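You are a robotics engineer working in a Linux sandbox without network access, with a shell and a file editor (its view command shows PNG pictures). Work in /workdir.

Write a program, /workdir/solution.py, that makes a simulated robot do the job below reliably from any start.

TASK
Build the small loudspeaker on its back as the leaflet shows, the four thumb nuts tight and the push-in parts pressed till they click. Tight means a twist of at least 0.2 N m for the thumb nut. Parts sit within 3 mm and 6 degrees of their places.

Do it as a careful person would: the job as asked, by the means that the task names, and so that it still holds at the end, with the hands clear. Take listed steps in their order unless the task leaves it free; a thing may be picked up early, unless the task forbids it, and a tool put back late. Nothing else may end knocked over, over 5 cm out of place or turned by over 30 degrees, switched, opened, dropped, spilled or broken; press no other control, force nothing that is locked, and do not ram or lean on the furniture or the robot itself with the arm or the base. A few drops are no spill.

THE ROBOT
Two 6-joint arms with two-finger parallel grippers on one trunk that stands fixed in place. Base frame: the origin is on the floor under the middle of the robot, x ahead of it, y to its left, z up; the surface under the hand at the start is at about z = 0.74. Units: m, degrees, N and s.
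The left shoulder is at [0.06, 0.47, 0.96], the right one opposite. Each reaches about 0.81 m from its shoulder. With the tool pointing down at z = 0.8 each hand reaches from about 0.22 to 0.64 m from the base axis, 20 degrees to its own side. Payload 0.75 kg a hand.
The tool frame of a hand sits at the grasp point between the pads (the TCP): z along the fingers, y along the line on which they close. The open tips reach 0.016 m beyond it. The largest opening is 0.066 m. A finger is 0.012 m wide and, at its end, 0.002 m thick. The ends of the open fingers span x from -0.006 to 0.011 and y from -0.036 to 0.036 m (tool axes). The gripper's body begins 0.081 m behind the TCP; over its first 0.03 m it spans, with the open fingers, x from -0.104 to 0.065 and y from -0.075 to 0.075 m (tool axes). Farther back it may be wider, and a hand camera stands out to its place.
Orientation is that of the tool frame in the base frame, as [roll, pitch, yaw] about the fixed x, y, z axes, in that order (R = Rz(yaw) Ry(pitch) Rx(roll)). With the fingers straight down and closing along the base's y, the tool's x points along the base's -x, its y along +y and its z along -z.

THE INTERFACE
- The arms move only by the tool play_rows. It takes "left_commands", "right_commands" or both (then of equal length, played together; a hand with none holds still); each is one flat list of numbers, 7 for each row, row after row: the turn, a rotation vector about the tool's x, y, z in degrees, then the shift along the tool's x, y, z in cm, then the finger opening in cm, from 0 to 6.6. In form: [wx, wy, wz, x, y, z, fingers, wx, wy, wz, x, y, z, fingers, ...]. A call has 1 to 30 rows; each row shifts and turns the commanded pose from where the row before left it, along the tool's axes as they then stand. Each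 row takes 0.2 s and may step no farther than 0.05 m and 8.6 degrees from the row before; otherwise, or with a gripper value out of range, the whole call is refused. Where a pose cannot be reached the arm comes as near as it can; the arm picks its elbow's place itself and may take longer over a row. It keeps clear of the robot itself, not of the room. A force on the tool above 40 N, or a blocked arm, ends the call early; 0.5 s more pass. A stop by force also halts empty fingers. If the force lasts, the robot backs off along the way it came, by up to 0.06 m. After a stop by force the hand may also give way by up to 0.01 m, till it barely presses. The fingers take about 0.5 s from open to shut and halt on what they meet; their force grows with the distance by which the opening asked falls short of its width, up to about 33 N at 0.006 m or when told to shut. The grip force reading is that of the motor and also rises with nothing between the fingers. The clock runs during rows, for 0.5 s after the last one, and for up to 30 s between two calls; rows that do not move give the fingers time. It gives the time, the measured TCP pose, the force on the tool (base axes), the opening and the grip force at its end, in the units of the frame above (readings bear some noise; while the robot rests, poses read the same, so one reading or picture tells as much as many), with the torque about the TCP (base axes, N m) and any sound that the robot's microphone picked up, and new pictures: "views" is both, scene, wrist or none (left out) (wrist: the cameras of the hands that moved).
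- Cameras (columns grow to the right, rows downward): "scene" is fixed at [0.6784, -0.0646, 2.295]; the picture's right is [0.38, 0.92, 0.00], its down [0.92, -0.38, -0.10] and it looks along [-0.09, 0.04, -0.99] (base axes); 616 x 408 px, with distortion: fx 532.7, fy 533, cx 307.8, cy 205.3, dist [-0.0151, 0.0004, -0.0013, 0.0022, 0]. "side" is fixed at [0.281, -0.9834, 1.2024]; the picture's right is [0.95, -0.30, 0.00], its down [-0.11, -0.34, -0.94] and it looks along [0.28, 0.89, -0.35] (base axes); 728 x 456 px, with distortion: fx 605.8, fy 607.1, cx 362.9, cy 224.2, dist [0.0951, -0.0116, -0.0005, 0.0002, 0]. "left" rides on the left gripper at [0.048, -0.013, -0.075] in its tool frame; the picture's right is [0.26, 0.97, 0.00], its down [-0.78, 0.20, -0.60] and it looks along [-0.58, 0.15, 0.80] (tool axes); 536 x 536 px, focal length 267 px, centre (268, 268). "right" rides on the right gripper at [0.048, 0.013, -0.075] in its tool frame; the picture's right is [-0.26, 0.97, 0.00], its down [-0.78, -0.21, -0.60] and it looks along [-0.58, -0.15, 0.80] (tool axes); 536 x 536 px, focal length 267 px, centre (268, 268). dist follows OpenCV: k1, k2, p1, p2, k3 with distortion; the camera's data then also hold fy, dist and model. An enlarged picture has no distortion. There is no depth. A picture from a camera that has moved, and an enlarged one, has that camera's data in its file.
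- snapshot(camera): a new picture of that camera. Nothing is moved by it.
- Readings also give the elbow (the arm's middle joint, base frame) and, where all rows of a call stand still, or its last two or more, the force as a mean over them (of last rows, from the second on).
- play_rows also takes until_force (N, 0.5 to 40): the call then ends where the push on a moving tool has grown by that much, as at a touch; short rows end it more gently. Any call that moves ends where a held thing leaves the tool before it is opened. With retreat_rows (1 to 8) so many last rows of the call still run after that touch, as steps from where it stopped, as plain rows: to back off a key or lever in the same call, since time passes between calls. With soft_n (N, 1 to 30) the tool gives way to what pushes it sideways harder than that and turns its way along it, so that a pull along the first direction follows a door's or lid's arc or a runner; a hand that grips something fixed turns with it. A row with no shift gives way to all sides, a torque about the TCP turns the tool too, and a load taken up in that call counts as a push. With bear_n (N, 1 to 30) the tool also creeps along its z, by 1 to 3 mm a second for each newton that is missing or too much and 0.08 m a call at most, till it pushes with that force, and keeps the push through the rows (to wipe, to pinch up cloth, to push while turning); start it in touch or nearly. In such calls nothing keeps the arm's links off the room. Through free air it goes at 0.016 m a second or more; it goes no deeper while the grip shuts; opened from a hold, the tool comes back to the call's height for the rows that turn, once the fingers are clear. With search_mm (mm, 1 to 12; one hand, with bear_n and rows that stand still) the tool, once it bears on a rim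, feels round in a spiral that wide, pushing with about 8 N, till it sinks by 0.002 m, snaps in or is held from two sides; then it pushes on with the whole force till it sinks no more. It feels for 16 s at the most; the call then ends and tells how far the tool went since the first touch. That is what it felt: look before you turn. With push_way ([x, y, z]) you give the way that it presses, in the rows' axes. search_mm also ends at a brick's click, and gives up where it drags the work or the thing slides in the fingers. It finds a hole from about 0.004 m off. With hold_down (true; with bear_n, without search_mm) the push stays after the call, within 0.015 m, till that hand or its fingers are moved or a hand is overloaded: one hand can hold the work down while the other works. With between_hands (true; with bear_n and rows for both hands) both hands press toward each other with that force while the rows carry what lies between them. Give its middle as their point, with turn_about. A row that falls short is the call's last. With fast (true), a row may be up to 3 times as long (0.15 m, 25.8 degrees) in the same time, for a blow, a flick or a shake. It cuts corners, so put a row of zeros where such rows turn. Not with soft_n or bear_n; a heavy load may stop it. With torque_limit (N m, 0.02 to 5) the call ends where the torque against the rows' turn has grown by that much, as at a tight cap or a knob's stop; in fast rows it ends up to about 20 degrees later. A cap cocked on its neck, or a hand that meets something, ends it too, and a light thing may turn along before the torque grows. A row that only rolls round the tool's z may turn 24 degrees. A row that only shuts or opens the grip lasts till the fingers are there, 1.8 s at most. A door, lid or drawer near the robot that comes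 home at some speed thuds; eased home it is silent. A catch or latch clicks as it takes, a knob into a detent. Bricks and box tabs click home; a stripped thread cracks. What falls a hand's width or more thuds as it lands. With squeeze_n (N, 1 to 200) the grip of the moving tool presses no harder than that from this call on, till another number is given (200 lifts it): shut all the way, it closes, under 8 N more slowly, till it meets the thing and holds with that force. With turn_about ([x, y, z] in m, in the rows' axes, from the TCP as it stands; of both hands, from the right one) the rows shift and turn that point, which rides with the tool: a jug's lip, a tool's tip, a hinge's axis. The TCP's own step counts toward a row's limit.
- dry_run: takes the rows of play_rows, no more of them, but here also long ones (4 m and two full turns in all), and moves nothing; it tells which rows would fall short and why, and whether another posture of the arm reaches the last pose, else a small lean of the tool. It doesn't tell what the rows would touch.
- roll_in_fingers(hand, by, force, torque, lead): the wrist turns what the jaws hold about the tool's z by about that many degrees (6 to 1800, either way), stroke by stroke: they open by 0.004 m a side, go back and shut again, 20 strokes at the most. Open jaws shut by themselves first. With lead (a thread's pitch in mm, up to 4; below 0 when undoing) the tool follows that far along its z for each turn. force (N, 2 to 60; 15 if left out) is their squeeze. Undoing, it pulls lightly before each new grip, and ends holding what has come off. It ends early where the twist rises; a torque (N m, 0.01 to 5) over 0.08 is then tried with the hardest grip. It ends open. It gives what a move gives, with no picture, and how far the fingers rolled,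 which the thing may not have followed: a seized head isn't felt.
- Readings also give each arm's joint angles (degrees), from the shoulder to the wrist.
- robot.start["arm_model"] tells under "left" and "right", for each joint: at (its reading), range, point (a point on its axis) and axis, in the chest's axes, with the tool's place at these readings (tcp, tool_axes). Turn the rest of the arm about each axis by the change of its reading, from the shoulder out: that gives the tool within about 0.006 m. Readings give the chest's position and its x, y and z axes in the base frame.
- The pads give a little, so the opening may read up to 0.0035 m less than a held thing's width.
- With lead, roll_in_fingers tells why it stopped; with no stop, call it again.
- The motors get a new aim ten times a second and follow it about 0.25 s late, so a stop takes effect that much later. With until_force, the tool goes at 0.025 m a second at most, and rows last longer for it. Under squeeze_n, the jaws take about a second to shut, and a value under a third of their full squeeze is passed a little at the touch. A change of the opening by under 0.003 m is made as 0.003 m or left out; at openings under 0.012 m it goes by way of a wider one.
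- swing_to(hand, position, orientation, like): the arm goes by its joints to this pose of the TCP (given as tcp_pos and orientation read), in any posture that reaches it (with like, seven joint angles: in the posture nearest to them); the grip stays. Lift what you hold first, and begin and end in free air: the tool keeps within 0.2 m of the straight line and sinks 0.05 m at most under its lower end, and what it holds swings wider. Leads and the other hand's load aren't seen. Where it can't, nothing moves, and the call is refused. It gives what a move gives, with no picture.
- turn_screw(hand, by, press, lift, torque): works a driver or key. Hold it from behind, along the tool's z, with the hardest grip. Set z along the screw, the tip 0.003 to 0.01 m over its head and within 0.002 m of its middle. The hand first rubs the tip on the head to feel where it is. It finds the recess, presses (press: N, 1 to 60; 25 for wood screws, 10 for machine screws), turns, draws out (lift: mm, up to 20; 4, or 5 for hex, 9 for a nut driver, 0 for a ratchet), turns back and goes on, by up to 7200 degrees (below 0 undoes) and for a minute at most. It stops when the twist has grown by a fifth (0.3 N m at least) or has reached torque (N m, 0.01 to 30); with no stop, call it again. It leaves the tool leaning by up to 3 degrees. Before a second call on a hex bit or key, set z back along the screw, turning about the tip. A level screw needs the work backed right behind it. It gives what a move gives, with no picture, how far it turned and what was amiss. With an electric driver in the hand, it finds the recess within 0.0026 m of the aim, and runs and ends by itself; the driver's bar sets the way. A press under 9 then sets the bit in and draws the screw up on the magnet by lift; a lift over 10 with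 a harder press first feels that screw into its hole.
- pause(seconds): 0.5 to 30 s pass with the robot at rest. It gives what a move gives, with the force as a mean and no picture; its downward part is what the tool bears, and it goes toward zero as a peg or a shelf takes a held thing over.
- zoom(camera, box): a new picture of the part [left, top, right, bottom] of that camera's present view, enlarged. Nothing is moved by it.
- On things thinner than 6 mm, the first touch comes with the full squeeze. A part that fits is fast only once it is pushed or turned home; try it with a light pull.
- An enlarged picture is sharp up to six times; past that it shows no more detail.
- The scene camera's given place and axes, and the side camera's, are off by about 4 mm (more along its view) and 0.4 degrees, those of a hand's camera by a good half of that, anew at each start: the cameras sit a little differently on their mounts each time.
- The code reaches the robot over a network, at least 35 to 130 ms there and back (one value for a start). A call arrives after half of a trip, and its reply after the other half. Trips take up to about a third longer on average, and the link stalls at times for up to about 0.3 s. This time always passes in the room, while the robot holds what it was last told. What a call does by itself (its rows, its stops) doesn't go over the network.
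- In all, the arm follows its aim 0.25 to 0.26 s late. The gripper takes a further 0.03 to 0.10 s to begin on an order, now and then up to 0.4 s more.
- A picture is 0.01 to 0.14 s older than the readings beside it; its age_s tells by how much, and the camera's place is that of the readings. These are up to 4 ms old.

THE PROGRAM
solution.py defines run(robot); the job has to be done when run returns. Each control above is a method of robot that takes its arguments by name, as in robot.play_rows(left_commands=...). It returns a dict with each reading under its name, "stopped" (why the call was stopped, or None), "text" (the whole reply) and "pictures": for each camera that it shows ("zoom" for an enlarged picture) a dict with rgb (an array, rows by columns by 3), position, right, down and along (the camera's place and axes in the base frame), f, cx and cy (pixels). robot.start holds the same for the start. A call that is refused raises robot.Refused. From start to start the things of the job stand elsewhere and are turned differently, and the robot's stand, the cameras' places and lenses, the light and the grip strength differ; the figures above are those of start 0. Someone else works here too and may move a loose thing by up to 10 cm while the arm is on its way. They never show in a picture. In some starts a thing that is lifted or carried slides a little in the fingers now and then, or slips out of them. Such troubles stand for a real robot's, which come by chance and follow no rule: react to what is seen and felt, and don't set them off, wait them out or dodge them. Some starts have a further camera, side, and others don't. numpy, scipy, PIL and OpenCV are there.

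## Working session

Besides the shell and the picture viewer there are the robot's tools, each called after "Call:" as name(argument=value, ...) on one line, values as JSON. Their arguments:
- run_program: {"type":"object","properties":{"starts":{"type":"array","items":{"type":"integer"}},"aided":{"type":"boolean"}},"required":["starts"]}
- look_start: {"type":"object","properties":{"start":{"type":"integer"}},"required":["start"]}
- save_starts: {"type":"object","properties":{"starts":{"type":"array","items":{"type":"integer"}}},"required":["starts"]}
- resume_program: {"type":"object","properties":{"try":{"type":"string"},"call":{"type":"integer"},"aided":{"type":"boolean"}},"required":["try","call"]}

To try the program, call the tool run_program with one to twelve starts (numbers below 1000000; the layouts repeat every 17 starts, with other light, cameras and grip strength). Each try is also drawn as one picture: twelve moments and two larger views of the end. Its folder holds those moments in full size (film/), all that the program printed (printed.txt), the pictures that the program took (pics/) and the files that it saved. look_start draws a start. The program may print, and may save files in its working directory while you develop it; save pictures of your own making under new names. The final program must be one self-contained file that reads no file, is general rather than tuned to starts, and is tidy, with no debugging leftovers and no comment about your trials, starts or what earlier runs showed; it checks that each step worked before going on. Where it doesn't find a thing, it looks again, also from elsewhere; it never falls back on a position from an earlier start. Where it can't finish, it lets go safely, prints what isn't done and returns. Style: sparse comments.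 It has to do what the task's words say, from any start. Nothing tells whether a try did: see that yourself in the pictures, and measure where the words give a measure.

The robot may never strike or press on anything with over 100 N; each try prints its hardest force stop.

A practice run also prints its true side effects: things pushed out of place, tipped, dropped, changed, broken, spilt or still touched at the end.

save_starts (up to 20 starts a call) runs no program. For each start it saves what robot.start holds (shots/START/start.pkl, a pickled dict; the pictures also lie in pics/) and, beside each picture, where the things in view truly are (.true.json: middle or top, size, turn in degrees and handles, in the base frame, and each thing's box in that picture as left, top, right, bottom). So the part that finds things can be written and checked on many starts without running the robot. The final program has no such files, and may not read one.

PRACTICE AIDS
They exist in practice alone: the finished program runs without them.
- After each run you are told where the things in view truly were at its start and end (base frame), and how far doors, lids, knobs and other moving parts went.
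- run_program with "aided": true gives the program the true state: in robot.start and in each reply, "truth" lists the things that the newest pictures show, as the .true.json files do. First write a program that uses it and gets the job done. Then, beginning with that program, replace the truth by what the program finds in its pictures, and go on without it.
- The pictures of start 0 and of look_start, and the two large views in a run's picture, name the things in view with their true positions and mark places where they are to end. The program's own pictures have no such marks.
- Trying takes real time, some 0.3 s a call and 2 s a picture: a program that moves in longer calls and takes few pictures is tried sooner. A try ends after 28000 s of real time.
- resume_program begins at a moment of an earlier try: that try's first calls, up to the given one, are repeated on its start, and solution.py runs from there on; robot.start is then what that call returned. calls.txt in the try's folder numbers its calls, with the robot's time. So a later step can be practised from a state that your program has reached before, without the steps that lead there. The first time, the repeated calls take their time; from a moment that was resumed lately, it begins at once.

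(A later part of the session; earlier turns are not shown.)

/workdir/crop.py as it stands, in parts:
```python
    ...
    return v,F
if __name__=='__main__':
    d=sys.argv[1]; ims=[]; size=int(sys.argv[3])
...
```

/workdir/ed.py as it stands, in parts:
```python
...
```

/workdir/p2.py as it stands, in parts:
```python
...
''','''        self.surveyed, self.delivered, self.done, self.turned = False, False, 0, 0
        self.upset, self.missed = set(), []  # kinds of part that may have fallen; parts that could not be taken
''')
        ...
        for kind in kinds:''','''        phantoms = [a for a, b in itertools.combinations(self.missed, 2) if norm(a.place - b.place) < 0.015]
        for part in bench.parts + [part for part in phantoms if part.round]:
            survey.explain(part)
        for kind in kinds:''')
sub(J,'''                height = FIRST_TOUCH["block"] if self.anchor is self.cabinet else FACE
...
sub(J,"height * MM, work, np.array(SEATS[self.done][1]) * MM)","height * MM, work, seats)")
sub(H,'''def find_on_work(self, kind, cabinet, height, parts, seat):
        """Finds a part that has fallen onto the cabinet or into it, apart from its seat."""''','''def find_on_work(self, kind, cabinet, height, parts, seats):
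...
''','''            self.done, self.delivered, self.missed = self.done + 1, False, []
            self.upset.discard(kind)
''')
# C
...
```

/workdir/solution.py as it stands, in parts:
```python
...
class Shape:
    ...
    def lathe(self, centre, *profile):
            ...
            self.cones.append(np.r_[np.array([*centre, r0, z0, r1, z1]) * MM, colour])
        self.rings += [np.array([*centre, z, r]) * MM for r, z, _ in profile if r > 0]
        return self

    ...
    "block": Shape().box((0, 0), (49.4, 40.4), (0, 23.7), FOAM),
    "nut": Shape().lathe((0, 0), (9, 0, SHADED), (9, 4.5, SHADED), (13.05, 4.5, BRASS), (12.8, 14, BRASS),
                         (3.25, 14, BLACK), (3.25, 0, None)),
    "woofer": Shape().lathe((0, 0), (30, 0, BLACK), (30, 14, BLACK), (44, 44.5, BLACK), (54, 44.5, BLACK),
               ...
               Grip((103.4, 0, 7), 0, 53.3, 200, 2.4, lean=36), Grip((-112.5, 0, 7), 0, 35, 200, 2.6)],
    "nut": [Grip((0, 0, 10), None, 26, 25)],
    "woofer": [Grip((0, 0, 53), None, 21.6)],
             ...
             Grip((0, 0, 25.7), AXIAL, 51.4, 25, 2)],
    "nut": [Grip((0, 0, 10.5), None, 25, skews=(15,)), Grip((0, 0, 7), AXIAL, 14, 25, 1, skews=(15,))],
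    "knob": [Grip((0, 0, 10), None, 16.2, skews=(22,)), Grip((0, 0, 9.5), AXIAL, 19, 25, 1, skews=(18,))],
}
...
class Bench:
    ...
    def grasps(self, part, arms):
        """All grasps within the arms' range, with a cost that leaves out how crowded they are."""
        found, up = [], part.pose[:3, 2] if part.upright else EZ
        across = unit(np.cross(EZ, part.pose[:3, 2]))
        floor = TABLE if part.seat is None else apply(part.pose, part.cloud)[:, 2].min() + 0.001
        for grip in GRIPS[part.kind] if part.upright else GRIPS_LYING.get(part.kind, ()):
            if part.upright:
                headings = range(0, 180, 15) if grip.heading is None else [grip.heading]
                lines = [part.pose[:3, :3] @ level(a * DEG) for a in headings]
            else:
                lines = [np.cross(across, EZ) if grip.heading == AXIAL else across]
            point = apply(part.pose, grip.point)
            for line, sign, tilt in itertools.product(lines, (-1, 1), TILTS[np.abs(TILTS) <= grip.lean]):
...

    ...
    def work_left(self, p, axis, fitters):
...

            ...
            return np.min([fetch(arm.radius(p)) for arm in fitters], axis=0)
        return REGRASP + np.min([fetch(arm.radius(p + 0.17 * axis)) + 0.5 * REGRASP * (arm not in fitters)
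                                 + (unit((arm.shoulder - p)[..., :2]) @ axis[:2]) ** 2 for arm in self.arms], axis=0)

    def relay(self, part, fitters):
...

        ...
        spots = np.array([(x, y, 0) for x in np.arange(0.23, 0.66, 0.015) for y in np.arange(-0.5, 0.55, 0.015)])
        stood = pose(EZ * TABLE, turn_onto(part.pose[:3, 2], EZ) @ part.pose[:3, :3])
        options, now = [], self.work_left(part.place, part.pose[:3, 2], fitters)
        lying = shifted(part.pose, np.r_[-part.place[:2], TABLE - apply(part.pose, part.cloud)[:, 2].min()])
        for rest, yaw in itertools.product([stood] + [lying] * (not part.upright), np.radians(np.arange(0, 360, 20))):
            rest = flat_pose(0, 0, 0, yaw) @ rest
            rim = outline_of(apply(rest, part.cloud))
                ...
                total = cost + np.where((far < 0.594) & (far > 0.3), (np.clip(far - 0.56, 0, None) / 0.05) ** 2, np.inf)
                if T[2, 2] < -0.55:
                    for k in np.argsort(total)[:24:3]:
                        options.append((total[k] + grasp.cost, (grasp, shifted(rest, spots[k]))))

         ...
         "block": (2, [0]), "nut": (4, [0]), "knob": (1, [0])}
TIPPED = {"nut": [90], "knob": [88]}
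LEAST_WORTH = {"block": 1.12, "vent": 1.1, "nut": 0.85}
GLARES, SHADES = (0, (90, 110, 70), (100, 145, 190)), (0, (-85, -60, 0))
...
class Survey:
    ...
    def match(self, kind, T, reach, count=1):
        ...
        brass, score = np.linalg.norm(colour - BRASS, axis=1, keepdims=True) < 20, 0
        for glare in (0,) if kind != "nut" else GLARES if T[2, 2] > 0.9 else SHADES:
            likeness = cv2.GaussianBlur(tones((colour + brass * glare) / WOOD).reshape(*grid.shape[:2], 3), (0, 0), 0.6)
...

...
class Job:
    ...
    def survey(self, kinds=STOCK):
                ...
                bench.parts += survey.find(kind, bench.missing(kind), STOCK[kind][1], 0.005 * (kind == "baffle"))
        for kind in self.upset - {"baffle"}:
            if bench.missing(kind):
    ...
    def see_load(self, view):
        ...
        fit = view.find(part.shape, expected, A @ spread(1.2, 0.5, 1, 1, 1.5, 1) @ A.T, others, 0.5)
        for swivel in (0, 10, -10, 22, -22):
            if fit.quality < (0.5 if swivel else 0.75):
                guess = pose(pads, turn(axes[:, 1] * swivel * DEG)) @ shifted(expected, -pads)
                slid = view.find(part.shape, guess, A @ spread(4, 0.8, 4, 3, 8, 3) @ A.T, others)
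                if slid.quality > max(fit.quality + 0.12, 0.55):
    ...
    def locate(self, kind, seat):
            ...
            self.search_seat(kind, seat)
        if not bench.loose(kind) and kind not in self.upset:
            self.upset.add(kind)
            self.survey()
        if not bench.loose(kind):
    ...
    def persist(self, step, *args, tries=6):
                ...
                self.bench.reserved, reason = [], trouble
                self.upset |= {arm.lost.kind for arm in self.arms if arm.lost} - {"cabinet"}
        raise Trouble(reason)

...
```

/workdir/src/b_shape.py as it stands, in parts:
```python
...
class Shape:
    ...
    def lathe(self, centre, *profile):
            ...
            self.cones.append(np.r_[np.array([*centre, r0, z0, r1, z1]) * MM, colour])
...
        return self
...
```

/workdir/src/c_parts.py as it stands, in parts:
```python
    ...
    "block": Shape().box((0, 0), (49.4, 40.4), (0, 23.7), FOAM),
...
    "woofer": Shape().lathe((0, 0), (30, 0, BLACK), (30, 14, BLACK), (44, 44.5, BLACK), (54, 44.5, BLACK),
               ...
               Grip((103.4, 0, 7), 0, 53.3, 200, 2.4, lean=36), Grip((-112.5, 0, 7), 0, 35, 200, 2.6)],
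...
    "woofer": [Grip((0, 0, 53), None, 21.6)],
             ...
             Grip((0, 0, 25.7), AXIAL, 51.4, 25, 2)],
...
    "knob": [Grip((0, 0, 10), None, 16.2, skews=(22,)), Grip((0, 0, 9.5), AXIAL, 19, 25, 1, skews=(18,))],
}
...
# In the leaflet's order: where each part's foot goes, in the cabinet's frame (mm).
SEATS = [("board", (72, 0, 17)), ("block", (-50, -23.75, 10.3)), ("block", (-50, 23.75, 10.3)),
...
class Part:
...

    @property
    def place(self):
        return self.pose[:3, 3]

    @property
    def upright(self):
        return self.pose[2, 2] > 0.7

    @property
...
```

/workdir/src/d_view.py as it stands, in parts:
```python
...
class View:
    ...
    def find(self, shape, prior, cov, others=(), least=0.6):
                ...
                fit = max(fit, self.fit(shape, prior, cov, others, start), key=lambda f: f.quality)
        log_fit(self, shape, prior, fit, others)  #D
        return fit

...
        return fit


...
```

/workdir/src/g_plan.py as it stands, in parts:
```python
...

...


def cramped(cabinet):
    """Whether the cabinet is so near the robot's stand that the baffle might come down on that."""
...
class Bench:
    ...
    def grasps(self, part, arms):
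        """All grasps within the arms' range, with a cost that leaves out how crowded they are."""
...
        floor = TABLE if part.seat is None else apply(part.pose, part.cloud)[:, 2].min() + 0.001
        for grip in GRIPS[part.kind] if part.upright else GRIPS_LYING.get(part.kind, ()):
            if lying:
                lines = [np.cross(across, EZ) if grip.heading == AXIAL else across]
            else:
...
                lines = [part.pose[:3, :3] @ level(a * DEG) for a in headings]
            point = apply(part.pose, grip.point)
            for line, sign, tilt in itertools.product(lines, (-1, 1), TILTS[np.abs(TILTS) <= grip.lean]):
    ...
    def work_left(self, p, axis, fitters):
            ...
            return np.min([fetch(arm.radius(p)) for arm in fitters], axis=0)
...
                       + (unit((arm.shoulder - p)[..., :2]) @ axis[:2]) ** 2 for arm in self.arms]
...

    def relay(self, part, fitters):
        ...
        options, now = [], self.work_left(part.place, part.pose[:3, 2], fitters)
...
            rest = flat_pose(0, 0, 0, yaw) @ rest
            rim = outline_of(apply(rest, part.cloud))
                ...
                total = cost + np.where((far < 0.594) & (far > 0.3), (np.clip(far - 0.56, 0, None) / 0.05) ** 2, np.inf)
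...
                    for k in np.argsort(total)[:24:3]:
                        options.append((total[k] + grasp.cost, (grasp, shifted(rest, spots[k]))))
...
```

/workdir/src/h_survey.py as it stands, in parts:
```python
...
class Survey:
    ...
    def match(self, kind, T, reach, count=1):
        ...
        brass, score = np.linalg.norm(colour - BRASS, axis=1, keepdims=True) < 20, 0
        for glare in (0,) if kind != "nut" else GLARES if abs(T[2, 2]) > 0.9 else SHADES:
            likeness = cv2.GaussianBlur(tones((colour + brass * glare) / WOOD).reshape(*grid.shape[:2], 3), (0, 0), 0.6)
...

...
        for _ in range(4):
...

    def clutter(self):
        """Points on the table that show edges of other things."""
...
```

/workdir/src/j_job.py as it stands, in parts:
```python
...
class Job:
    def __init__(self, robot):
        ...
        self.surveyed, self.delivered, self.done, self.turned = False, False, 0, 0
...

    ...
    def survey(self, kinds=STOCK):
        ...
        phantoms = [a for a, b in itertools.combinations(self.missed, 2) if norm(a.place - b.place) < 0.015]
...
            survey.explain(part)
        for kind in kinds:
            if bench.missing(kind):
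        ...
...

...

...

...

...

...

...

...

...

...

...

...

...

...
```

View /tmp/m.png

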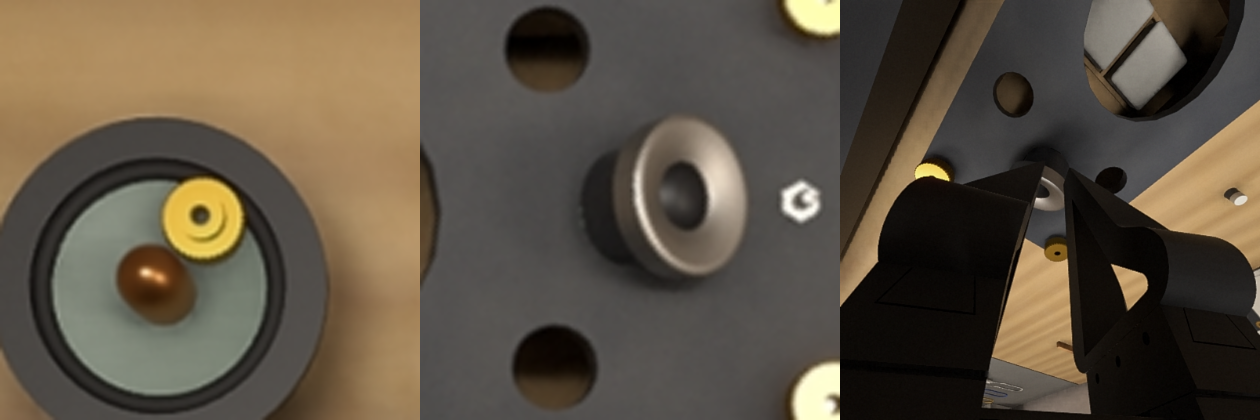

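```bash
cd /workdir && rm -rf src_old7 && cp -r src src_old7 && cat > p4.py <<'E'
from ed import *
# shapes: feet
sub(C,'''    "nut": Shape().lathe((0, 0), (9, 0, SHADED), (9, 4.5, SHADED), (13.05, 4.5, BRASS), (12.8, 14, BRASS),
                         (3.25, 14, BLACK), (3.25, 0, None)),''','''    "nut": Shape().lathe((0, 0), (3.25, 0, BRASS), (9, 0, SHADED), (9, 4.5, SHADED), (13.05, 4.5, BRASS),
                         (12.8, 14, BRASS), (3.25, 14, BLACK), (3.25, 0, None)),''')
sub(B,'''        self.rings += [np.array([*centre, z, r]) * MM for r, z, _ in profile if r > 0]''','''        self.rings += [np.array([*centre, z, r]) * MM for r, z in dict.fromkeys(p[:2] for p in profile) if r > 0]''')
sub(C,'''    "nut": [Grip((0, 0, 10), None, 26, 25)],''','''    "nut": [Grip((0, 0, 10), None, 26, 25), Grip((0, 0, 15), None, 26, 25, 3, spare=10, lean=10)],''')
sub(C,'''    "nut": [Grip((0, 0, 10.5), None, 25, skews=(15,)), Grip((0, 0, 7), AXIAL, 14, 25, 1, skews=(15,))],
''','''    "nut": [Grip((0, 0, 10.5), None, 25, skews=(15,)), Grip((0, 0, 7), AXIAL, 14, 25, 1, skews=(15,)),
            Grip((0, 0, 3), None, 25, 25, 3, spare=10, lean=10)],
    "tweeter": [Grip((0, 0, 26), None, 49.4), Grip((0, 0, 11), None, 36.4, 200, 1, skews=(18,))],
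''')
sub(C,'''# In the leaflet's order''','''# Degrees by which a part that has fallen over lies tipped, and the colour by which it is seen on other things.
TIPPED = {"nut": [90, 180], "knob": [88, 180], "tweeter": [77, 180], "vent": [85, 180]}
TINT = {"board": GREEN, "block": FOAM, "nut": (235, 195, 70), "tweeter": ALLOY, "woofer": CONE, "vent": RED, "knob": WHITE}
# In the leaflet's order''')
sub(C,'''    @property
    def round(self):''','''    @property
    def inverted(self):
        return self.pose[2, 2] < -0.7

    @property
    def middle(self):
        return apply(self.pose, self.cloud.mean(0))

    @property
    def round(self):''')
sub(D,'''        log_fit(self, shape, prior, fit, others)  #D
        return fit
''','''        log_fit(self, shape, prior, fit, others)  #D
        return fit

    def find_tumbled(self, kind, middle, others):
        """Fits a part that lies any way up with its middle near a point."""
        shape, fits = SHAPES[kind], []
        reach = 0.014 * self.f / norm(middle - self.camera[:3, 3])
        for tilt in [0] if shape.boxes else [0, 15, 30, *TIPPED.get(kind, ())]:
            yaws = range(0, 360 if tilt % 180 or shape.boxes else 1, 45 if 0 < tilt < 45 else 20)
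            starts = [self.coarse(shape, pose(middle, turn(EZ * yaw * DEG) @ turn(EY * tilt * DEG))
                                  @ pose(-CLOUDS[kind].mean(0)), others, reach) for yaw in yaws]
            fits += [self.fit(shape, T, spread(4, 4, 5, 9, 9, 9), others) for T, _ in sorted(starts, key=lambda s: -s[1])[:3]]
        usual = np.median([fit.count for fit in fits]) + 1
        fit = max(fits, key=lambda f: f.quality * min(1, 1.2 * f.count / usual))
        log("tumbled", kind, " ".join("%.2f/%d/%d" % (f.quality, np.arccos(np.clip(f.pose[2, 2], -1, 1)) / DEG, f.count) for f in fits))  #D
        log_fit(self, shape, pose(middle), fit, others)  #D
        return fit
''')
sub(H,'''TIPPED = {"nut": [90], "knob": [88]}
''','')
sub(H,'GLARES if T[2, 2] > 0.9 else','GLARES if abs(T[2, 2]) > 0.9 else')
between(H,'    def find_on_work','    def clutter','''    def find_fallen(self, kind, places, parts, seat):
        """Finds a part that has come down on other things near these places, but not at this seat."""
        view, bodies, seen = self.view, [(p.shape, p.pose) for p in parts], self.maps[2]
        grid, size = np.indices(seen.shape[1::-1]).T * 2, CLOUDS[kind][:, 0].max() / MM
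        near = (np.linalg.norm(grid[:, :, None] - view.project(np.array(places))[0], axis=3) < 170).any(2)
        depth, colour, _ = view.render(grid[near], bodies)
        gain, height = np.zeros(near.shape, np.float32), np.full(near.shape, TABLE)
        height[near] = np.where(depth > 0, np.maximum(view.camera[2, 3] - depth, TABLE), TABLE)
        known, own = (np.linalg.norm(seen[near] - tones(np.divide(c, WOOD)), axis=1) for c in (colour, TINT[kind]))
        gain[near] = np.clip(known - 1.5 * own, 0, 0.6) * (depth > 0)
        gain, found = cv2.GaussianBlur(gain, (0, 0), size / 4), []
        for _ in range(4):
            _, best, _, (u, v) = cv2.minMaxLoc(gain)
            cv2.circle(gain, (u, v), int(size * 0.7), 0, -1)
            under = height[np.linalg.norm(grid - grid[v, u], axis=2) < 0.8 * size]
            middle = view.on_plane(grid[v, u], np.percentile(under, 70) + CLOUDS[kind][:, 2].mean())[0]
            if best > 0.05 and norm((middle - seat)[:2]) > 0.016:
                fit = view.find_tumbled(kind, middle, bodies)
                log("FALLEN", kind, best, fit.quality, middle, fit.pose[:3, 3], fit.pose[:3, 2])  #D
                found.append((fit.quality + best, Part(kind, fit.pose)))
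        return [part for worth, part in sorted(found, key=lambda f: -f[0])[:1] if worth > 0.85]

''')
# planning
sub(G,'''        found, up = [], part.pose[:3, 2] if part.upright else EZ
        across = unit(np.cross(EZ, part.pose[:3, 2]))
''','''        found, axis, lying = [], part.pose[:3, 2], not (part.upright or part.inverted)
        up, across = EZ if lying else axis * np.sign(axis[2]), unit(np.cross(EZ, axis))
''')
sub(G,'''            if part.upright:
                headings = range(0, 180, 15) if grip.heading is None else [grip.heading]
                lines = [part.pose[:3, :3] @ level(a * DEG) for a in headings]
            else:
                lines = [np.cross(across, EZ) if grip.heading == AXIAL else across]
''','''            if lying:
                lines = [np.cross(across, EZ) if grip.heading == AXIAL else across]
            else:
                headings = {None: range(0, 180, 15), AXIAL: []}.get(grip.heading, [grip.heading])
                lines = [part.pose[:3, :3] @ level(a * DEG) for a in headings]
''')
sub(G,'''        return REGRASP + np.min([fetch(arm.radius(p + 0.17 * axis)) + 0.5 * REGRASP * (arm not in fitters)
                                 + (unit((arm.shoulder - p)[..., :2]) @ axis[:2]) ** 2 for arm in self.arms], axis=0)
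''','''        standing_up = [fetch(arm.radius(p + 0.17 * axis)) + 0.5 * REGRASP * (arm not in fitters)
                       + (unit((arm.shoulder - p)[..., :2]) @ axis[:2]) ** 2 for arm in self.arms]
        return REGRASP * (1 + 2 * (axis[2] < -0.7)) + np.min(standing_up, axis=0)
''')
sub(G,'''        stood = pose(EZ * TABLE, turn_onto(part.pose[:3, 2], EZ) @ part.pose[:3, :3])
''','')
sub(G,'''        lying = shifted(part.pose, np.r_[-part.place[:2], TABLE - apply(part.pose, part.cloud)[:, 2].min()])
        for rest, yaw in itertools.product([stood] + [lying] * (not part.upright), np.radians(np.arange(0, 360, 20))):
''','''        for rest, yaw in itertools.product(rests(part, grasps), np.radians(np.arange(0, 360, 20))):
''')
sub(G,'''                if T[2, 2] < -0.55:
                    for k''','''                if T[2, 2] < -0.55 and not (part.inverted and abs(T[2, 1]) > 0.1):
                    for k''')
sub(G,'''def cramped(cabinet):''','''def rests(part, grasps):
    """How a part may be set down at the origin: as it lies, or turned up by a quarter at the most."""
    R = part.pose[:3, :3]
    ups = [EZ] if part.upright else [EZ, R[2]]
    if part.inverted:
        sides = [-unit(g.tool[:3, 2] * (1, 1, 0)) for g in grasps if abs(g.tilt) > 33 * DEG]
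        ups = np.unique(np.round([-EZ, *sides], 3), axis=0)
    turned = [pose(R=turn_onto(R @ up, EZ) @ R) for up in ups]
    return [shifted(T, EZ * (TABLE - apply(T, part.cloud)[:, 2].min())) for T in turned]


def cramped(cabinet):''')
# job
sub(J,'''        self.upset, self.missed = set(), []  # kinds of part that may have fallen; parts that could not be taken''','''        self.upset, self.missed = {}, []  # where parts of each kind may have fallen; parts that could not be taken''')
sub(J,'''        for part in bench.parts + [part for part in phantoms if part.round]:
            survey.explain(part)
''','''        phantoms = [part for part in phantoms if part.round]
        for part in bench.parts + phantoms:
            survey.explain(part)
''')
between(J,'        for kind in self.upset - {"baffle"}:','        bench.clutter = survey','''        for kind, place in self.upset.items():
            if bench.missing(kind):
                bench.parts += survey.find(kind, 1, TIPPED.get(kind, ()))
            if bench.missing(kind):
                seat = apply(self.cabinet.pose, np.array(SEATS[self.done][1]) * MM)
                for part in survey.find_fallen(kind, [place, self.cabinet.place], bench.parts + phantoms, seat):
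                    self.pin(part, part.pose)
                    bench.parts.append(part)
''')
between(J,'    def search_seat','    def see_work','''    def search_seat(self, kind, seat):
        """Looks whether a part has stayed in or on its seat."""
        part = Part(kind, self.cabinet.pose @ pose(seat))
        arm, rim = self.nearest(part.place), FIRST_TOUCH[kind] * MM - seat[2]
        arm.set_fingers(0.066)
        view = self.view_from(arm, part.place, 0.18)
        self.see_work(view, ((0, 0), (6, 2)))
        part.pose, others = self.cabinet.pose @ pose(seat), self.bench.others(view, part)
        fit = max((view.find(part.shape, shifted(part.pose, EZ * height), spread(4, 4, 3, 5, 5, 5), others)
                   for height in np.arange(0.001, rim + 0.002, 0.006)), key=lambda f: f.quality)
        if fit.quality < 0.75 and kind != "baffle":
            tumbled = view.find_tumbled(kind, part.middle + EZ * (rim - 0.004), others)
            fit = tumbled if tumbled.quality > fit.quality + 0.08 else fit
        log("AT SEAT", kind, fit.quality, *mmdeg(offset(fit.pose, part.pose)))  #D
        if fit.quality > 0.62:
            self.pin(part, fit.pose)
            if not self.bench.missing(kind):
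                self.bench.parts.remove(self.bench.loose(kind)[-1])
            self.bench.parts.append(part)

    def pin(self, part, T):
        """Notes the pose of a part that does not simply stand on the table."""
        part.pose, part.seat = T, inv(self.cabinet.pose) @ T

''')
sub(J,'''    def see_part(self, view, part):
''','''    def see_part(self, view, part):
        """Finds a loose part where it is thought to be; tells how well it fits there."""
''')
sub(J,'''        if fit.quality > 0.5:
            part.pose = fit.pose
        return fit.quality > 0.5
''','''        if fit.quality > 0.5:
            part.pose = fit.pose
        return fit.quality

    def see_tumbled(self, view, part, quality):
        """Looks whether a part that may have fallen lies another way than was thought."""
        if part.kind in self.upset:
            fit = view.find_tumbled(part.kind, part.middle, self.bench.others(view, part))
            if fit.quality > max(quality + 0.08, 0.62):
                log("TUMBLED", part.kind, quality, fit.quality, fit.pose[:3, 3], fit.pose[:3, 2])  #D
                self.pin(part, fit.pose)
                return True
        return False
''')
sub(J,'''        for swivel in (0, 10, -10, 22, -22):
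            if fit.quality < (0.5 if swivel else 0.75):
                guess = pose(pads, turn(axes[:, 1] * swivel * DEG)) @ shifted(expected, -pads)
''','''        for sink, swivel in ((0, 0), (0.005, 0), (0, 10), (0, -10), (0, 22), (0, -22)):
            if fit.quality < (0.5 if swivel else 0.75):
                guess = pose(pads - EZ * sink, turn(axes[:, 1] * swivel * DEG)) @ shifted(expected, -pads)
''')
sub(J,'''    def take(self, part, grasp):
''','''    def take(self, part, grasp):
        """Grips a part, unless a close look shows that this needs another plan."""
''')
sub(J,'''        self.missed.append(part)
        if not (self.see_work(view) if part is self.cabinet else self.see_part(view, part)):
            raise Trouble(f"the {part.kind} is not where it was")
''','''        quality = self.see_work(view) if part is self.cabinet else self.see_part(view, part)
        truth_of(self, part.kind, part.place)  #D
        if self.see_tumbled(view, part, quality):
            return False
        self.missed.append(part)
        if quality <= 0.5:
            raise Trouble(f"the {part.kind} is not where it was")
''')
sub(J,'''        for other in self.arms:
            other.lost = None
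''','''        for other in self.arms:
            other.lost = None
        return True
''')
between(J,'        for part in parts:\n            seats =','    def clear_hands','''        for part in parts:
            if part in bench.in_the_way(area):
                self.set_aside(part, site)
        bench.reserved.pop()
        return bool(parts)

    def set_aside(self, part, site):
        seats = [np.array(seat) * MM for kind, seat in SEATS if kind == part.kind]
        self.relay(part, site, {arm for seat in seats for arm in self.bench.fitters(part.kind, site, seat)})

    def relay(self, part, site, fitters):
        """Sets a part down where it is easier to fit to the cabinet at its site."""
        for _ in range(4):
            grasp, rest = self.bench.relay(part, fitters) or (None, None)
            if grasp is None:
                break
            if part.kind == "baffle" and self.make_room(Part(part.kind, rest).footprint, site, part):
                continue
            log("RELAY", part.kind, grasp.arm.side, "tilt", grasp.tilt / DEG, "pen", grasp.grip.penalty, part.place, part.pose[:3, 2], rest[:3, 3], rest[:3, 2])  #D
            if self.take(part, grasp):
                self.lift(grasp.arm)
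                self.put_down(grasp.arm, rest)
                return part.visited.append(part.place)
        raise Trouble(f"no hand can get at the {part.kind}")

''')
sub(J,'''            if grasp is not None:
                log("INSTALL", kind, grasp.arm.side, part.place)  #D
                self.take(part, grasp)
                self.lift(grasp.arm)
                return grasp.arm, bench.seat_for(part, grasp, self.cabinet.pose, seat)[1]
            self.relay(part, self.cabinet.pose, fitters)
''','''            if grasp is not None: log("INSTALL", kind, grasp.arm.side, part.place)  #D
            if grasp is None:
                self.relay(part, self.cabinet.pose, fitters)
            elif self.take(part, grasp):
                self.lift(grasp.arm)
                return grasp.arm, bench.seat_for(part, grasp, self.cabinet.pose, seat)[1]
''')
sub(J,'''            self.upset.add(kind)
''','''            self.upset[kind] = self.cabinet.place
''')
sub(J,'''        if not bench.loose(kind) and kind not in self.upset:''','''        if not bench.loose(kind) and kind not in self.upset and kind in TINT:''')
sub(J,'''        self.locate(kind, seat)
        if kind == "baffle"''','''        for stray in self.bench.loose():
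            if stray.seat is not None and stray.kind != kind:
                self.set_aside(stray, self.cabinet.pose)
        self.locate(kind, seat)
        if kind == "baffle"''')
sub(J,'''                self.upset |= {arm.lost.kind for arm in self.arms if arm.lost} - {"cabinet"}
''','''                self.upset.update({a.lost.kind: a.lost.place for a in self.arms if a.lost and a.lost.kind in TINT})
''')
sub(J,'''            self.upset.discard(kind)
''','')
E
python3 p4.py && cat > t54.py <<'E'
"""find_fallen and seat search on saved pictures"""
exec(open('/workdir/crop.py').read().split("if __name__")[0])
import sys,types
m=sys.modules['sol']=types.ModuleType('sol')
for k,v in list(globals().items()):
    if isinstance(v,type): setattr(m,k,v)
def loadjob(f):
    job=pickle.load(open(f,'rb')); attach(job,None); return job
log=lambda *a:print(*[np.round(x,3) if isinstance(x,(float,np.ndarray)) else x for x in a])
np.set_printoptions(precision=3)
if __name__=='__main__':
  ims=[]
  for d,ck,cs,kind,place in (('runs/036_start124',715,(677,630),'nut',(.434,.27,.85)),('runs/036_start115',731,(502,550),'tweeter',(.3,.02,.85))):
    job=loadjob(f'{d}/ck_{ck}.pkl')
    for c in cs:
        v,F=survey_view(d,c); s=Survey(v); t=time.time()
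        r=s.find_fallen(kind,[place,job.cabinet.place],job.bench.parts,np.zeros(3)); print('time',time.time()-t)
        for p in r: ims.append(draw(v,[(p.shape,p.pose,job.bench.others(v,p))],5,400))
  v,F=getfit('runs/036_start115',486,0); sh=SHAPES['tweeter']; A=both(F['tool'][:3,:3])
  for sink in (0,.003,.005,.008):
    f=v.find(sh,shifted(F['prior'],-EZ*sink),A@spread(4,.8,4,3,8,3)@A.T,[(SHAPES[k],T) for k,T in F['others']]); print(sink,f.quality,mmdeg(offset(f.pose,F['prior'])))
  sheet(ims,4)
E
python3 t54.py
```

```text
tumbled nut 0.36/3/40 0.29/14/38 0.31/12/37 0.35/15/39 0.21/31/37 0.21/27/38 0.14/29/39 0.41/90/34 0.40/91/33 0.29/89/36 0.22/178/37
FALLEN nut 0.514 0.413 [0.286 0.13  0.819] [0.289 0.116 0.819] [-0.999 -0.046 -0.003]
tumbled nut 0.90/1/40 0.95/13/21 0.94/11/36 0.89/9/38 0.75/28/32 0.68/33/41 0.72/29/39 0.55/89/42 0.56/85/39 0.58/87/39 0.73/176/49
FALLEN nut 0.507 0.944 [0.433 0.255 0.791] [0.43  0.258 0.785] [ 0.12  -0.151  0.981]
tumbled nut 0.90/4/30 0.91/9/34 0.80/9/30 0.79/11/29 0.80/24/30 0.76/23/29 0.83/28/35 0.44/92/36 0.49/84/37 0.60/83/38 0.52/173/50
FALLEN nut 0.503 0.912 [0.359 0.164 0.845] [0.36  0.165 0.838] [-0.124 -0.119  0.985]
tumbled nut 0.96/5/27 0.90/24/33 0.76/13/34 0.84/20/38 0.81/29/37 0.85/28/34 0.86/23/38 0.52/85/23 0.62/82/38 0.35/87/20 0.47/172/45
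FALLEN nut 0.478 0.905 [ 0.356 -0.063  0.845] [ 0.36  -0.065  0.839] [-0.365  0.212  0.907]
time 12.141178131103516
tumbled nut 0.35/3/40 0.30/15/39 0.21/12/39 0.28/13/37 0.19/30/39 0.22/27/37 0.20/28/39 0.41/90/34 0.41/88/34 0.44/86/34 0.13/178/35
FALLEN nut 0.521 0.441 [0.286 0.13  0.819] [0.281 0.121 0.819] [0.187 0.98  0.062]
tumbled nut 0.90/2/39 0.95/14/22 0.94/11/36 0.92/9/38 0.76/29/33 0.66/32/35 0.69/29/39 0.53/90/41 0.58/85/39 0.58/88/39 0.72/175/48
FALLEN nut 0.507 0.944 [0.433 0.255 0.791] [0.43  0.258 0.785] [ 0.12  -0.151  0.981]
tumbled nut 0.93/4/30 1.00/15/16 0.80/12/30 0.80/8/30 0.81/25/31 0.76/23/29 0.82/27/34 0.52/91/40 0.59/86/35 0.57/87/28 0.54/174/50
FALLEN nut 0.501 0.933 [0.359 0.164 0.845] [0.357 0.164 0.838] [ 0.061 -0.056  0.997]
tumbled nut 0.96/5/27 0.91/25/33 0.83/12/35 0.86/10/29 0.82/29/38 0.88/28/34 0.84/24/39 0.57/85/23 0.62/82/38 0.50/90/20 0.51/172/47
FALLEN nut 0.479 0.906 [ 0.356 -0.063  0.845] [ 0.36  -0.065  0.839] [-0.365  0.215  0.906]
time 11.555135488510132
tumbled tweeter 0.45/5/96 0.47/22/89 0.48/17/94 0.44/18/90 0.48/33/89 0.43/29/110 0.40/27/115 0.64/80/60 0.39/76/61 0.35/83/58 0.34/174/143
FALLEN tweeter 0.53 0.642 [0.271 0.113 0.838] [0.254 0.111 0.832] [0.987 0.017 0.163]
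tumbled tweeter 0.43/3/101 0.44/15/96 0.33/17/101 0.41/15/97 0.38/28/99 0.45/31/116 0.42/26/108 0.54/76/60 0.48/74/62 0.33/81/92 0.33/177/131
FALLEN tweeter 0.522 0.451 [0.303 0.117 0.838] [0.315 0.107 0.815] [-0.367  0.362  0.857]
tumbled tweeter 0.29/0/97 0.26/15/97 0.25/15/99 0.27/13/97 0.28/28/113 0.36/33/112 0.23/28/113 0.30/75/88 0.29/78/88 0.25/73/86 0.22/177/134
FALLEN tweeter 0.288 0.356 [0.29  0.087 0.838] [0.289 0.073 0.816] [-0.017  0.545  0.838]
tumbled tweeter 0.22/1/99 0.41/9/98 0.32/12/101 0.29/12/97 0.27/31/110 0.30/31/113 0.34/30/114 0.26/78/56 0.29/77/87 0.31/73/91 0.25/175/141
FALLEN tweeter 0.277 0.408 [0.227 0.174 0.864] [0.216 0.18  0.839] [-0.027 -0.164  0.986]
time 11.871667623519897
tumbled tweeter 0.44/5/95 0.48/22/88 0.43/16/96 0.40/18/93 0.46/33/92 0.44/34/114 0.44/27/115 0.63/80/60 0.39/76/61 0.40/83/60 0.34/174/143
FALLEN tweeter 0.528 0.635 [0.271 0.113 0.838] [0.254 0.111 0.832] [0.986 0.017 0.163]
tumbled tweeter 0.44/1/97 0.42/15/96 0.32/17/101 0.41/17/104 0.39/28/98 0.45/29/115 0.41/25/110 0.53/76/60 0.43/76/60 0.32/81/92 0.35/176/132
FALLEN tweeter 0.521 0.453 [0.303 0.117 0.838] [0.314 0.108 0.815] [-0.336  0.353  0.873]
tumbled tweeter 0.22/1/99 0.38/16/98 0.32/12/101 0.32/12/98 0.31/31/110 0.31/31/112 0.32/29/115 0.27/74/58 0.28/77/87 0.24/76/53 0.27/175/141
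FALLEN tweeter 0.277 0.376 [0.227 0.174 0.864] [0.212 0.183 0.838] [ 0.097 -0.27   0.958]
tumbled tweeter 0.30/0/97 0.27/15/97 0.24/15/97 0.26/14/97 0.28/28/111 0.32/31/108 0.23/24/109 0.29/74/89 0.33/77/87 0.19/74/86 0.23/177/133
FALLEN tweeter 0.273 0.328 [0.29  0.087 0.838] [0.301 0.073 0.832] [-0.196  0.957  0.212]
time 11.547308921813965
0 0.4491085535466014 ['[-0.7 -0.8 -3.3]', '[2.6 -0.4 0.0]']
0.003 0.4879887852267953 ['[0.9 0.9 -8.3]', '[3.7 -1.5 -0.0]']
0.005 0.7196955302406566 ['[-0.3 -1.8 -6.6]', '[-3.4 0.5 0.1]']
0.008 0.8246987029142017 ['[2.9 3.4 -10.0]', '[3.6 -4.1 -0.2]']
```

```bash
cd /workdir && python3 - <<'E'
from ed import *
sub(H,'''        depth, colour, _ = view.render(grid[near], bodies)
''','''        depth, colour, _ = view.render(grid[near], bodies)
        kin = [p for p in parts if p.kind == kind]
''')
sub(H,'''        gain[near] = np.clip(known - 1.5 * own, 0, 0.6) * (depth > 0)
''','''        gain[near] = np.clip(known - 1.5 * own, 0, 0.6) * (depth > 0) * (colour.max(1) > max(DARK))
        for part in kin:
            cv2.circle(gain, np.int32(view.project(part.middle)[0] / 2), int(size * 0.65), 0, -1)
''')
sub(H,'''        kin = [p for p in parts if p.kind == kind]
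''','')
sub(H,'for part in kin:','for part in (p for p in parts if p.kind == kind):')
sub(H,'''        gain, found = cv2.GaussianBlur''','''        self.gain = gain  #D
        gain, found = cv2.GaussianBlur''')
sub('t54.py',"        for p in r:","        ims.append(cv2.resize(np.uint8(np.clip(v.rgb[::2,::2,::-1]*.5+s.gain[:v.rgb[::2].shape[0],:,None]*(0,0,400),0,255))[150:,150:550],(400,240)))\n        for p in r:")
E
python3 t54.py | cut -c1-200
```

```text
tumbled nut 0.90/1/41 1.00/14/20 0.94/11/36 0.97/8/33 0.76/28/33 0.70/33/37 0.78/26/37 0.61/89/23 0.57/90/42 0.54/85/40 0.75/176/49
FALLEN nut 0.476 0.97 [0.431 0.258 0.791] [0.43  0.256 0.785] [ 0.127 -0.063  0.99 ]
tumbled nut 0.87/1/38 0.89/9/35 0.86/9/37 0.79/12/39 0.76/27/38 0.67/21/36 0.76/26/37 0.45/91/28 0.67/83/36 0.61/91/38 0.34/176/57
FALLEN nut 0.116 0.886 [0.428 0.24  0.794] [0.432 0.253 0.788] [-0.01   0.158  0.987]
tumbled nut 0.62/6/43 0.66/18/32 0.42/15/36 0.64/17/34 0.45/27/35 0.49/28/37 0.55/32/32 0.37/85/43 0.52/92/37 0.46/84/31 0.42/177/52
FALLEN nut 0.105 0.656 [0.414 0.266 0.815] [0.409 0.268 0.808] [-0.214 -0.223  0.951]
tumbled nut 0.90/4/40 0.82/17/28 0.97/13/30 0.84/11/38 0.69/34/39 0.75/30/32 0.66/29/38 0.53/90/41 0.59/88/38 0.59/87/40 0.74/176/50
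FALLEN nut 0.101 0.9 [0.444 0.268 0.793] [0.432 0.257 0.784] [ 0.011 -0.071  0.997]
time 10.828222513198853
tumbled nut 0.90/1/41 0.95/14/22 0.94/11/36 0.89/9/38 0.76/28/33 0.70/32/37 0.78/26/37 0.65/89/23 0.54/91/40 0.56/85/39 0.75/175/49
FALLEN nut 0.477 0.944 [0.431 0.258 0.791] [0.431 0.258 0.785] [ 0.12  -0.151  0.981]
tumbled nut 0.87/1/38 0.89/8/36 0.86/9/37 0.79/12/39 0.76/27/38 0.75/21/36 0.76/26/37 0.41/91/29 0.60/82/38 0.61/91/38 0.33/177/58
FALLEN nut 0.115 0.889 [0.428 0.24  0.794] [0.431 0.253 0.788] [0.007 0.156 0.988]
tumbled nut 0.56/3/42 0.64/16/28 0.58/17/36 0.62/19/39 0.50/31/38 0.49/30/37 0.55/32/32 0.39/84/42 0.51/91/38 0.41/85/29 0.39/179/48
FALLEN nut 0.106 0.616 [0.414 0.266 0.815] [0.407 0.269 0.809] [-0.045 -0.337  0.941]
tumbled nut 0.90/4/40 0.82/17/28 0.97/13/30 0.85/10/39 0.73/33/37 0.75/30/32 0.66/29/38 0.53/90/41 0.59/89/38 0.58/87/40 0.74/177/50
FALLEN nut 0.106 0.9 [0.444 0.268 0.793] [0.432 0.257 0.785] [ 0.01  -0.073  0.997]
time 10.154395341873169
tumbled tweeter 0.22/1/99 0.41/9/98 0.32/12/101 0.29/12/97 0.27/31/110 0.30/31/113 0.34/30/114 0.26/78/56 0.29/77/87 0.31/73/91 0.25/175/141
FALLEN tweeter 0.276 0.408 [0.227 0.174 0.864] [0.216 0.18  0.839] [-0.027 -0.164  0.986]
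tumbled tweeter 0.30/0/99 0.32/12/97 0.27/13/99 0.31/15/101 0.27/31/111 0.30/30/106 0.36/32/115 0.41/78/64 0.32/74/84 0.29/73/87 0.31/176/135
FALLEN tweeter 0.267 0.362 [0.352 0.177 0.864] [0.36  0.176 0.842] [-0.533  0.005  0.846]
tumbled tweeter 0.25/2/96 0.22/15/97 0.28/18/100 0.24/15/98 0.27/33/110 0.23/36/107 0.31/37/114 0.25/76/88 0.25/73/84 0.22/75/85 0.21/179/132
FALLEN tweeter 0.262 0.311 [ 0.231 -0.051  0.864] [ 0.231 -0.03   0.84 ] [-0.352 -0.498  0.792]
tumbled tweeter 0.15/0/95 0.19/16/99 0.18/14/95 0.20/12/97 0.27/39/106 0.23/30/114 0.23/35/98 0.32/81/59 0.26/73/85 0.35/75/68 0.23/175/122
FALLEN tweeter 0.25 0.353 [ 0.358 -0.047  0.864] [ 0.354 -0.029  0.857] [-0.037 -0.965  0.258]
time 11.699458122253418
tumbled tweeter 0.22/1/99 0.38/16/98 0.32/12/101 0.32/12/98 0.31/31/110 0.31/31/112 0.32/29/115 0.27/74/58 0.28/77/87 0.24/76/53 0.27/175/141
FALLEN tweeter 0.277 0.376 [0.227 0.174 0.864] [0.212 0.183 0.838] [ 0.097 -0.27   0.958]
tumbled tweeter 0.30/1/99 0.31/14/98 0.33/13/99 0.32/15/101 0.27/31/111 0.31/30/107 0.37/32/115 0.36/79/60 0.32/74/84 0.30/73/87 0.31/176/134
FALLEN tweeter 0.267 0.365 [0.352 0.177 0.864] [0.36  0.176 0.842] [-0.534  0.005  0.845]
tumbled tweeter 0.24/2/96 0.24/16/99 0.22/16/98 0.22/15/96 0.29/33/110 0.31/37/112 0.30/37/111 0.25/76/88 0.31/72/84 0.22/75/87 0.20/179/131
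FALLEN tweeter 0.263 0.308 [ 0.231 -0.051  0.864] [ 0.225 -0.079  0.857] [-0.178  0.936  0.303]
tumbled tweeter 0.18/0/92 0.20/14/95 0.19/13/95 0.22/13/95 0.24/40/104 0.20/36/98 0.22/30/112 0.34/78/59 0.25/73/83 0.31/81/80 0.26/176/125
FALLEN tweeter 0.249 0.312 [ 0.358 -0.047  0.864] [ 0.352 -0.026  0.858] [ 0.113 -0.983  0.144]
time 13.20471739768982
0 0.4491085535466014 ['[-0.7 -0.8 -3.3]', '[2.6 -0.4 0.0]']
0.003 0.4879887852267953 ['[0.9 0.9 -8.3]', '[3.7 -1.5 -0.0]']
0.005 0.7196955302406566 ['[-0.3 -1.8 -6.6]', '[-3.4 0.5 0.1]']
0.008 0.8246987029142017 ['[2.9 3.4 -10.0]', '[3.6 -4.1 -0.2]']
```

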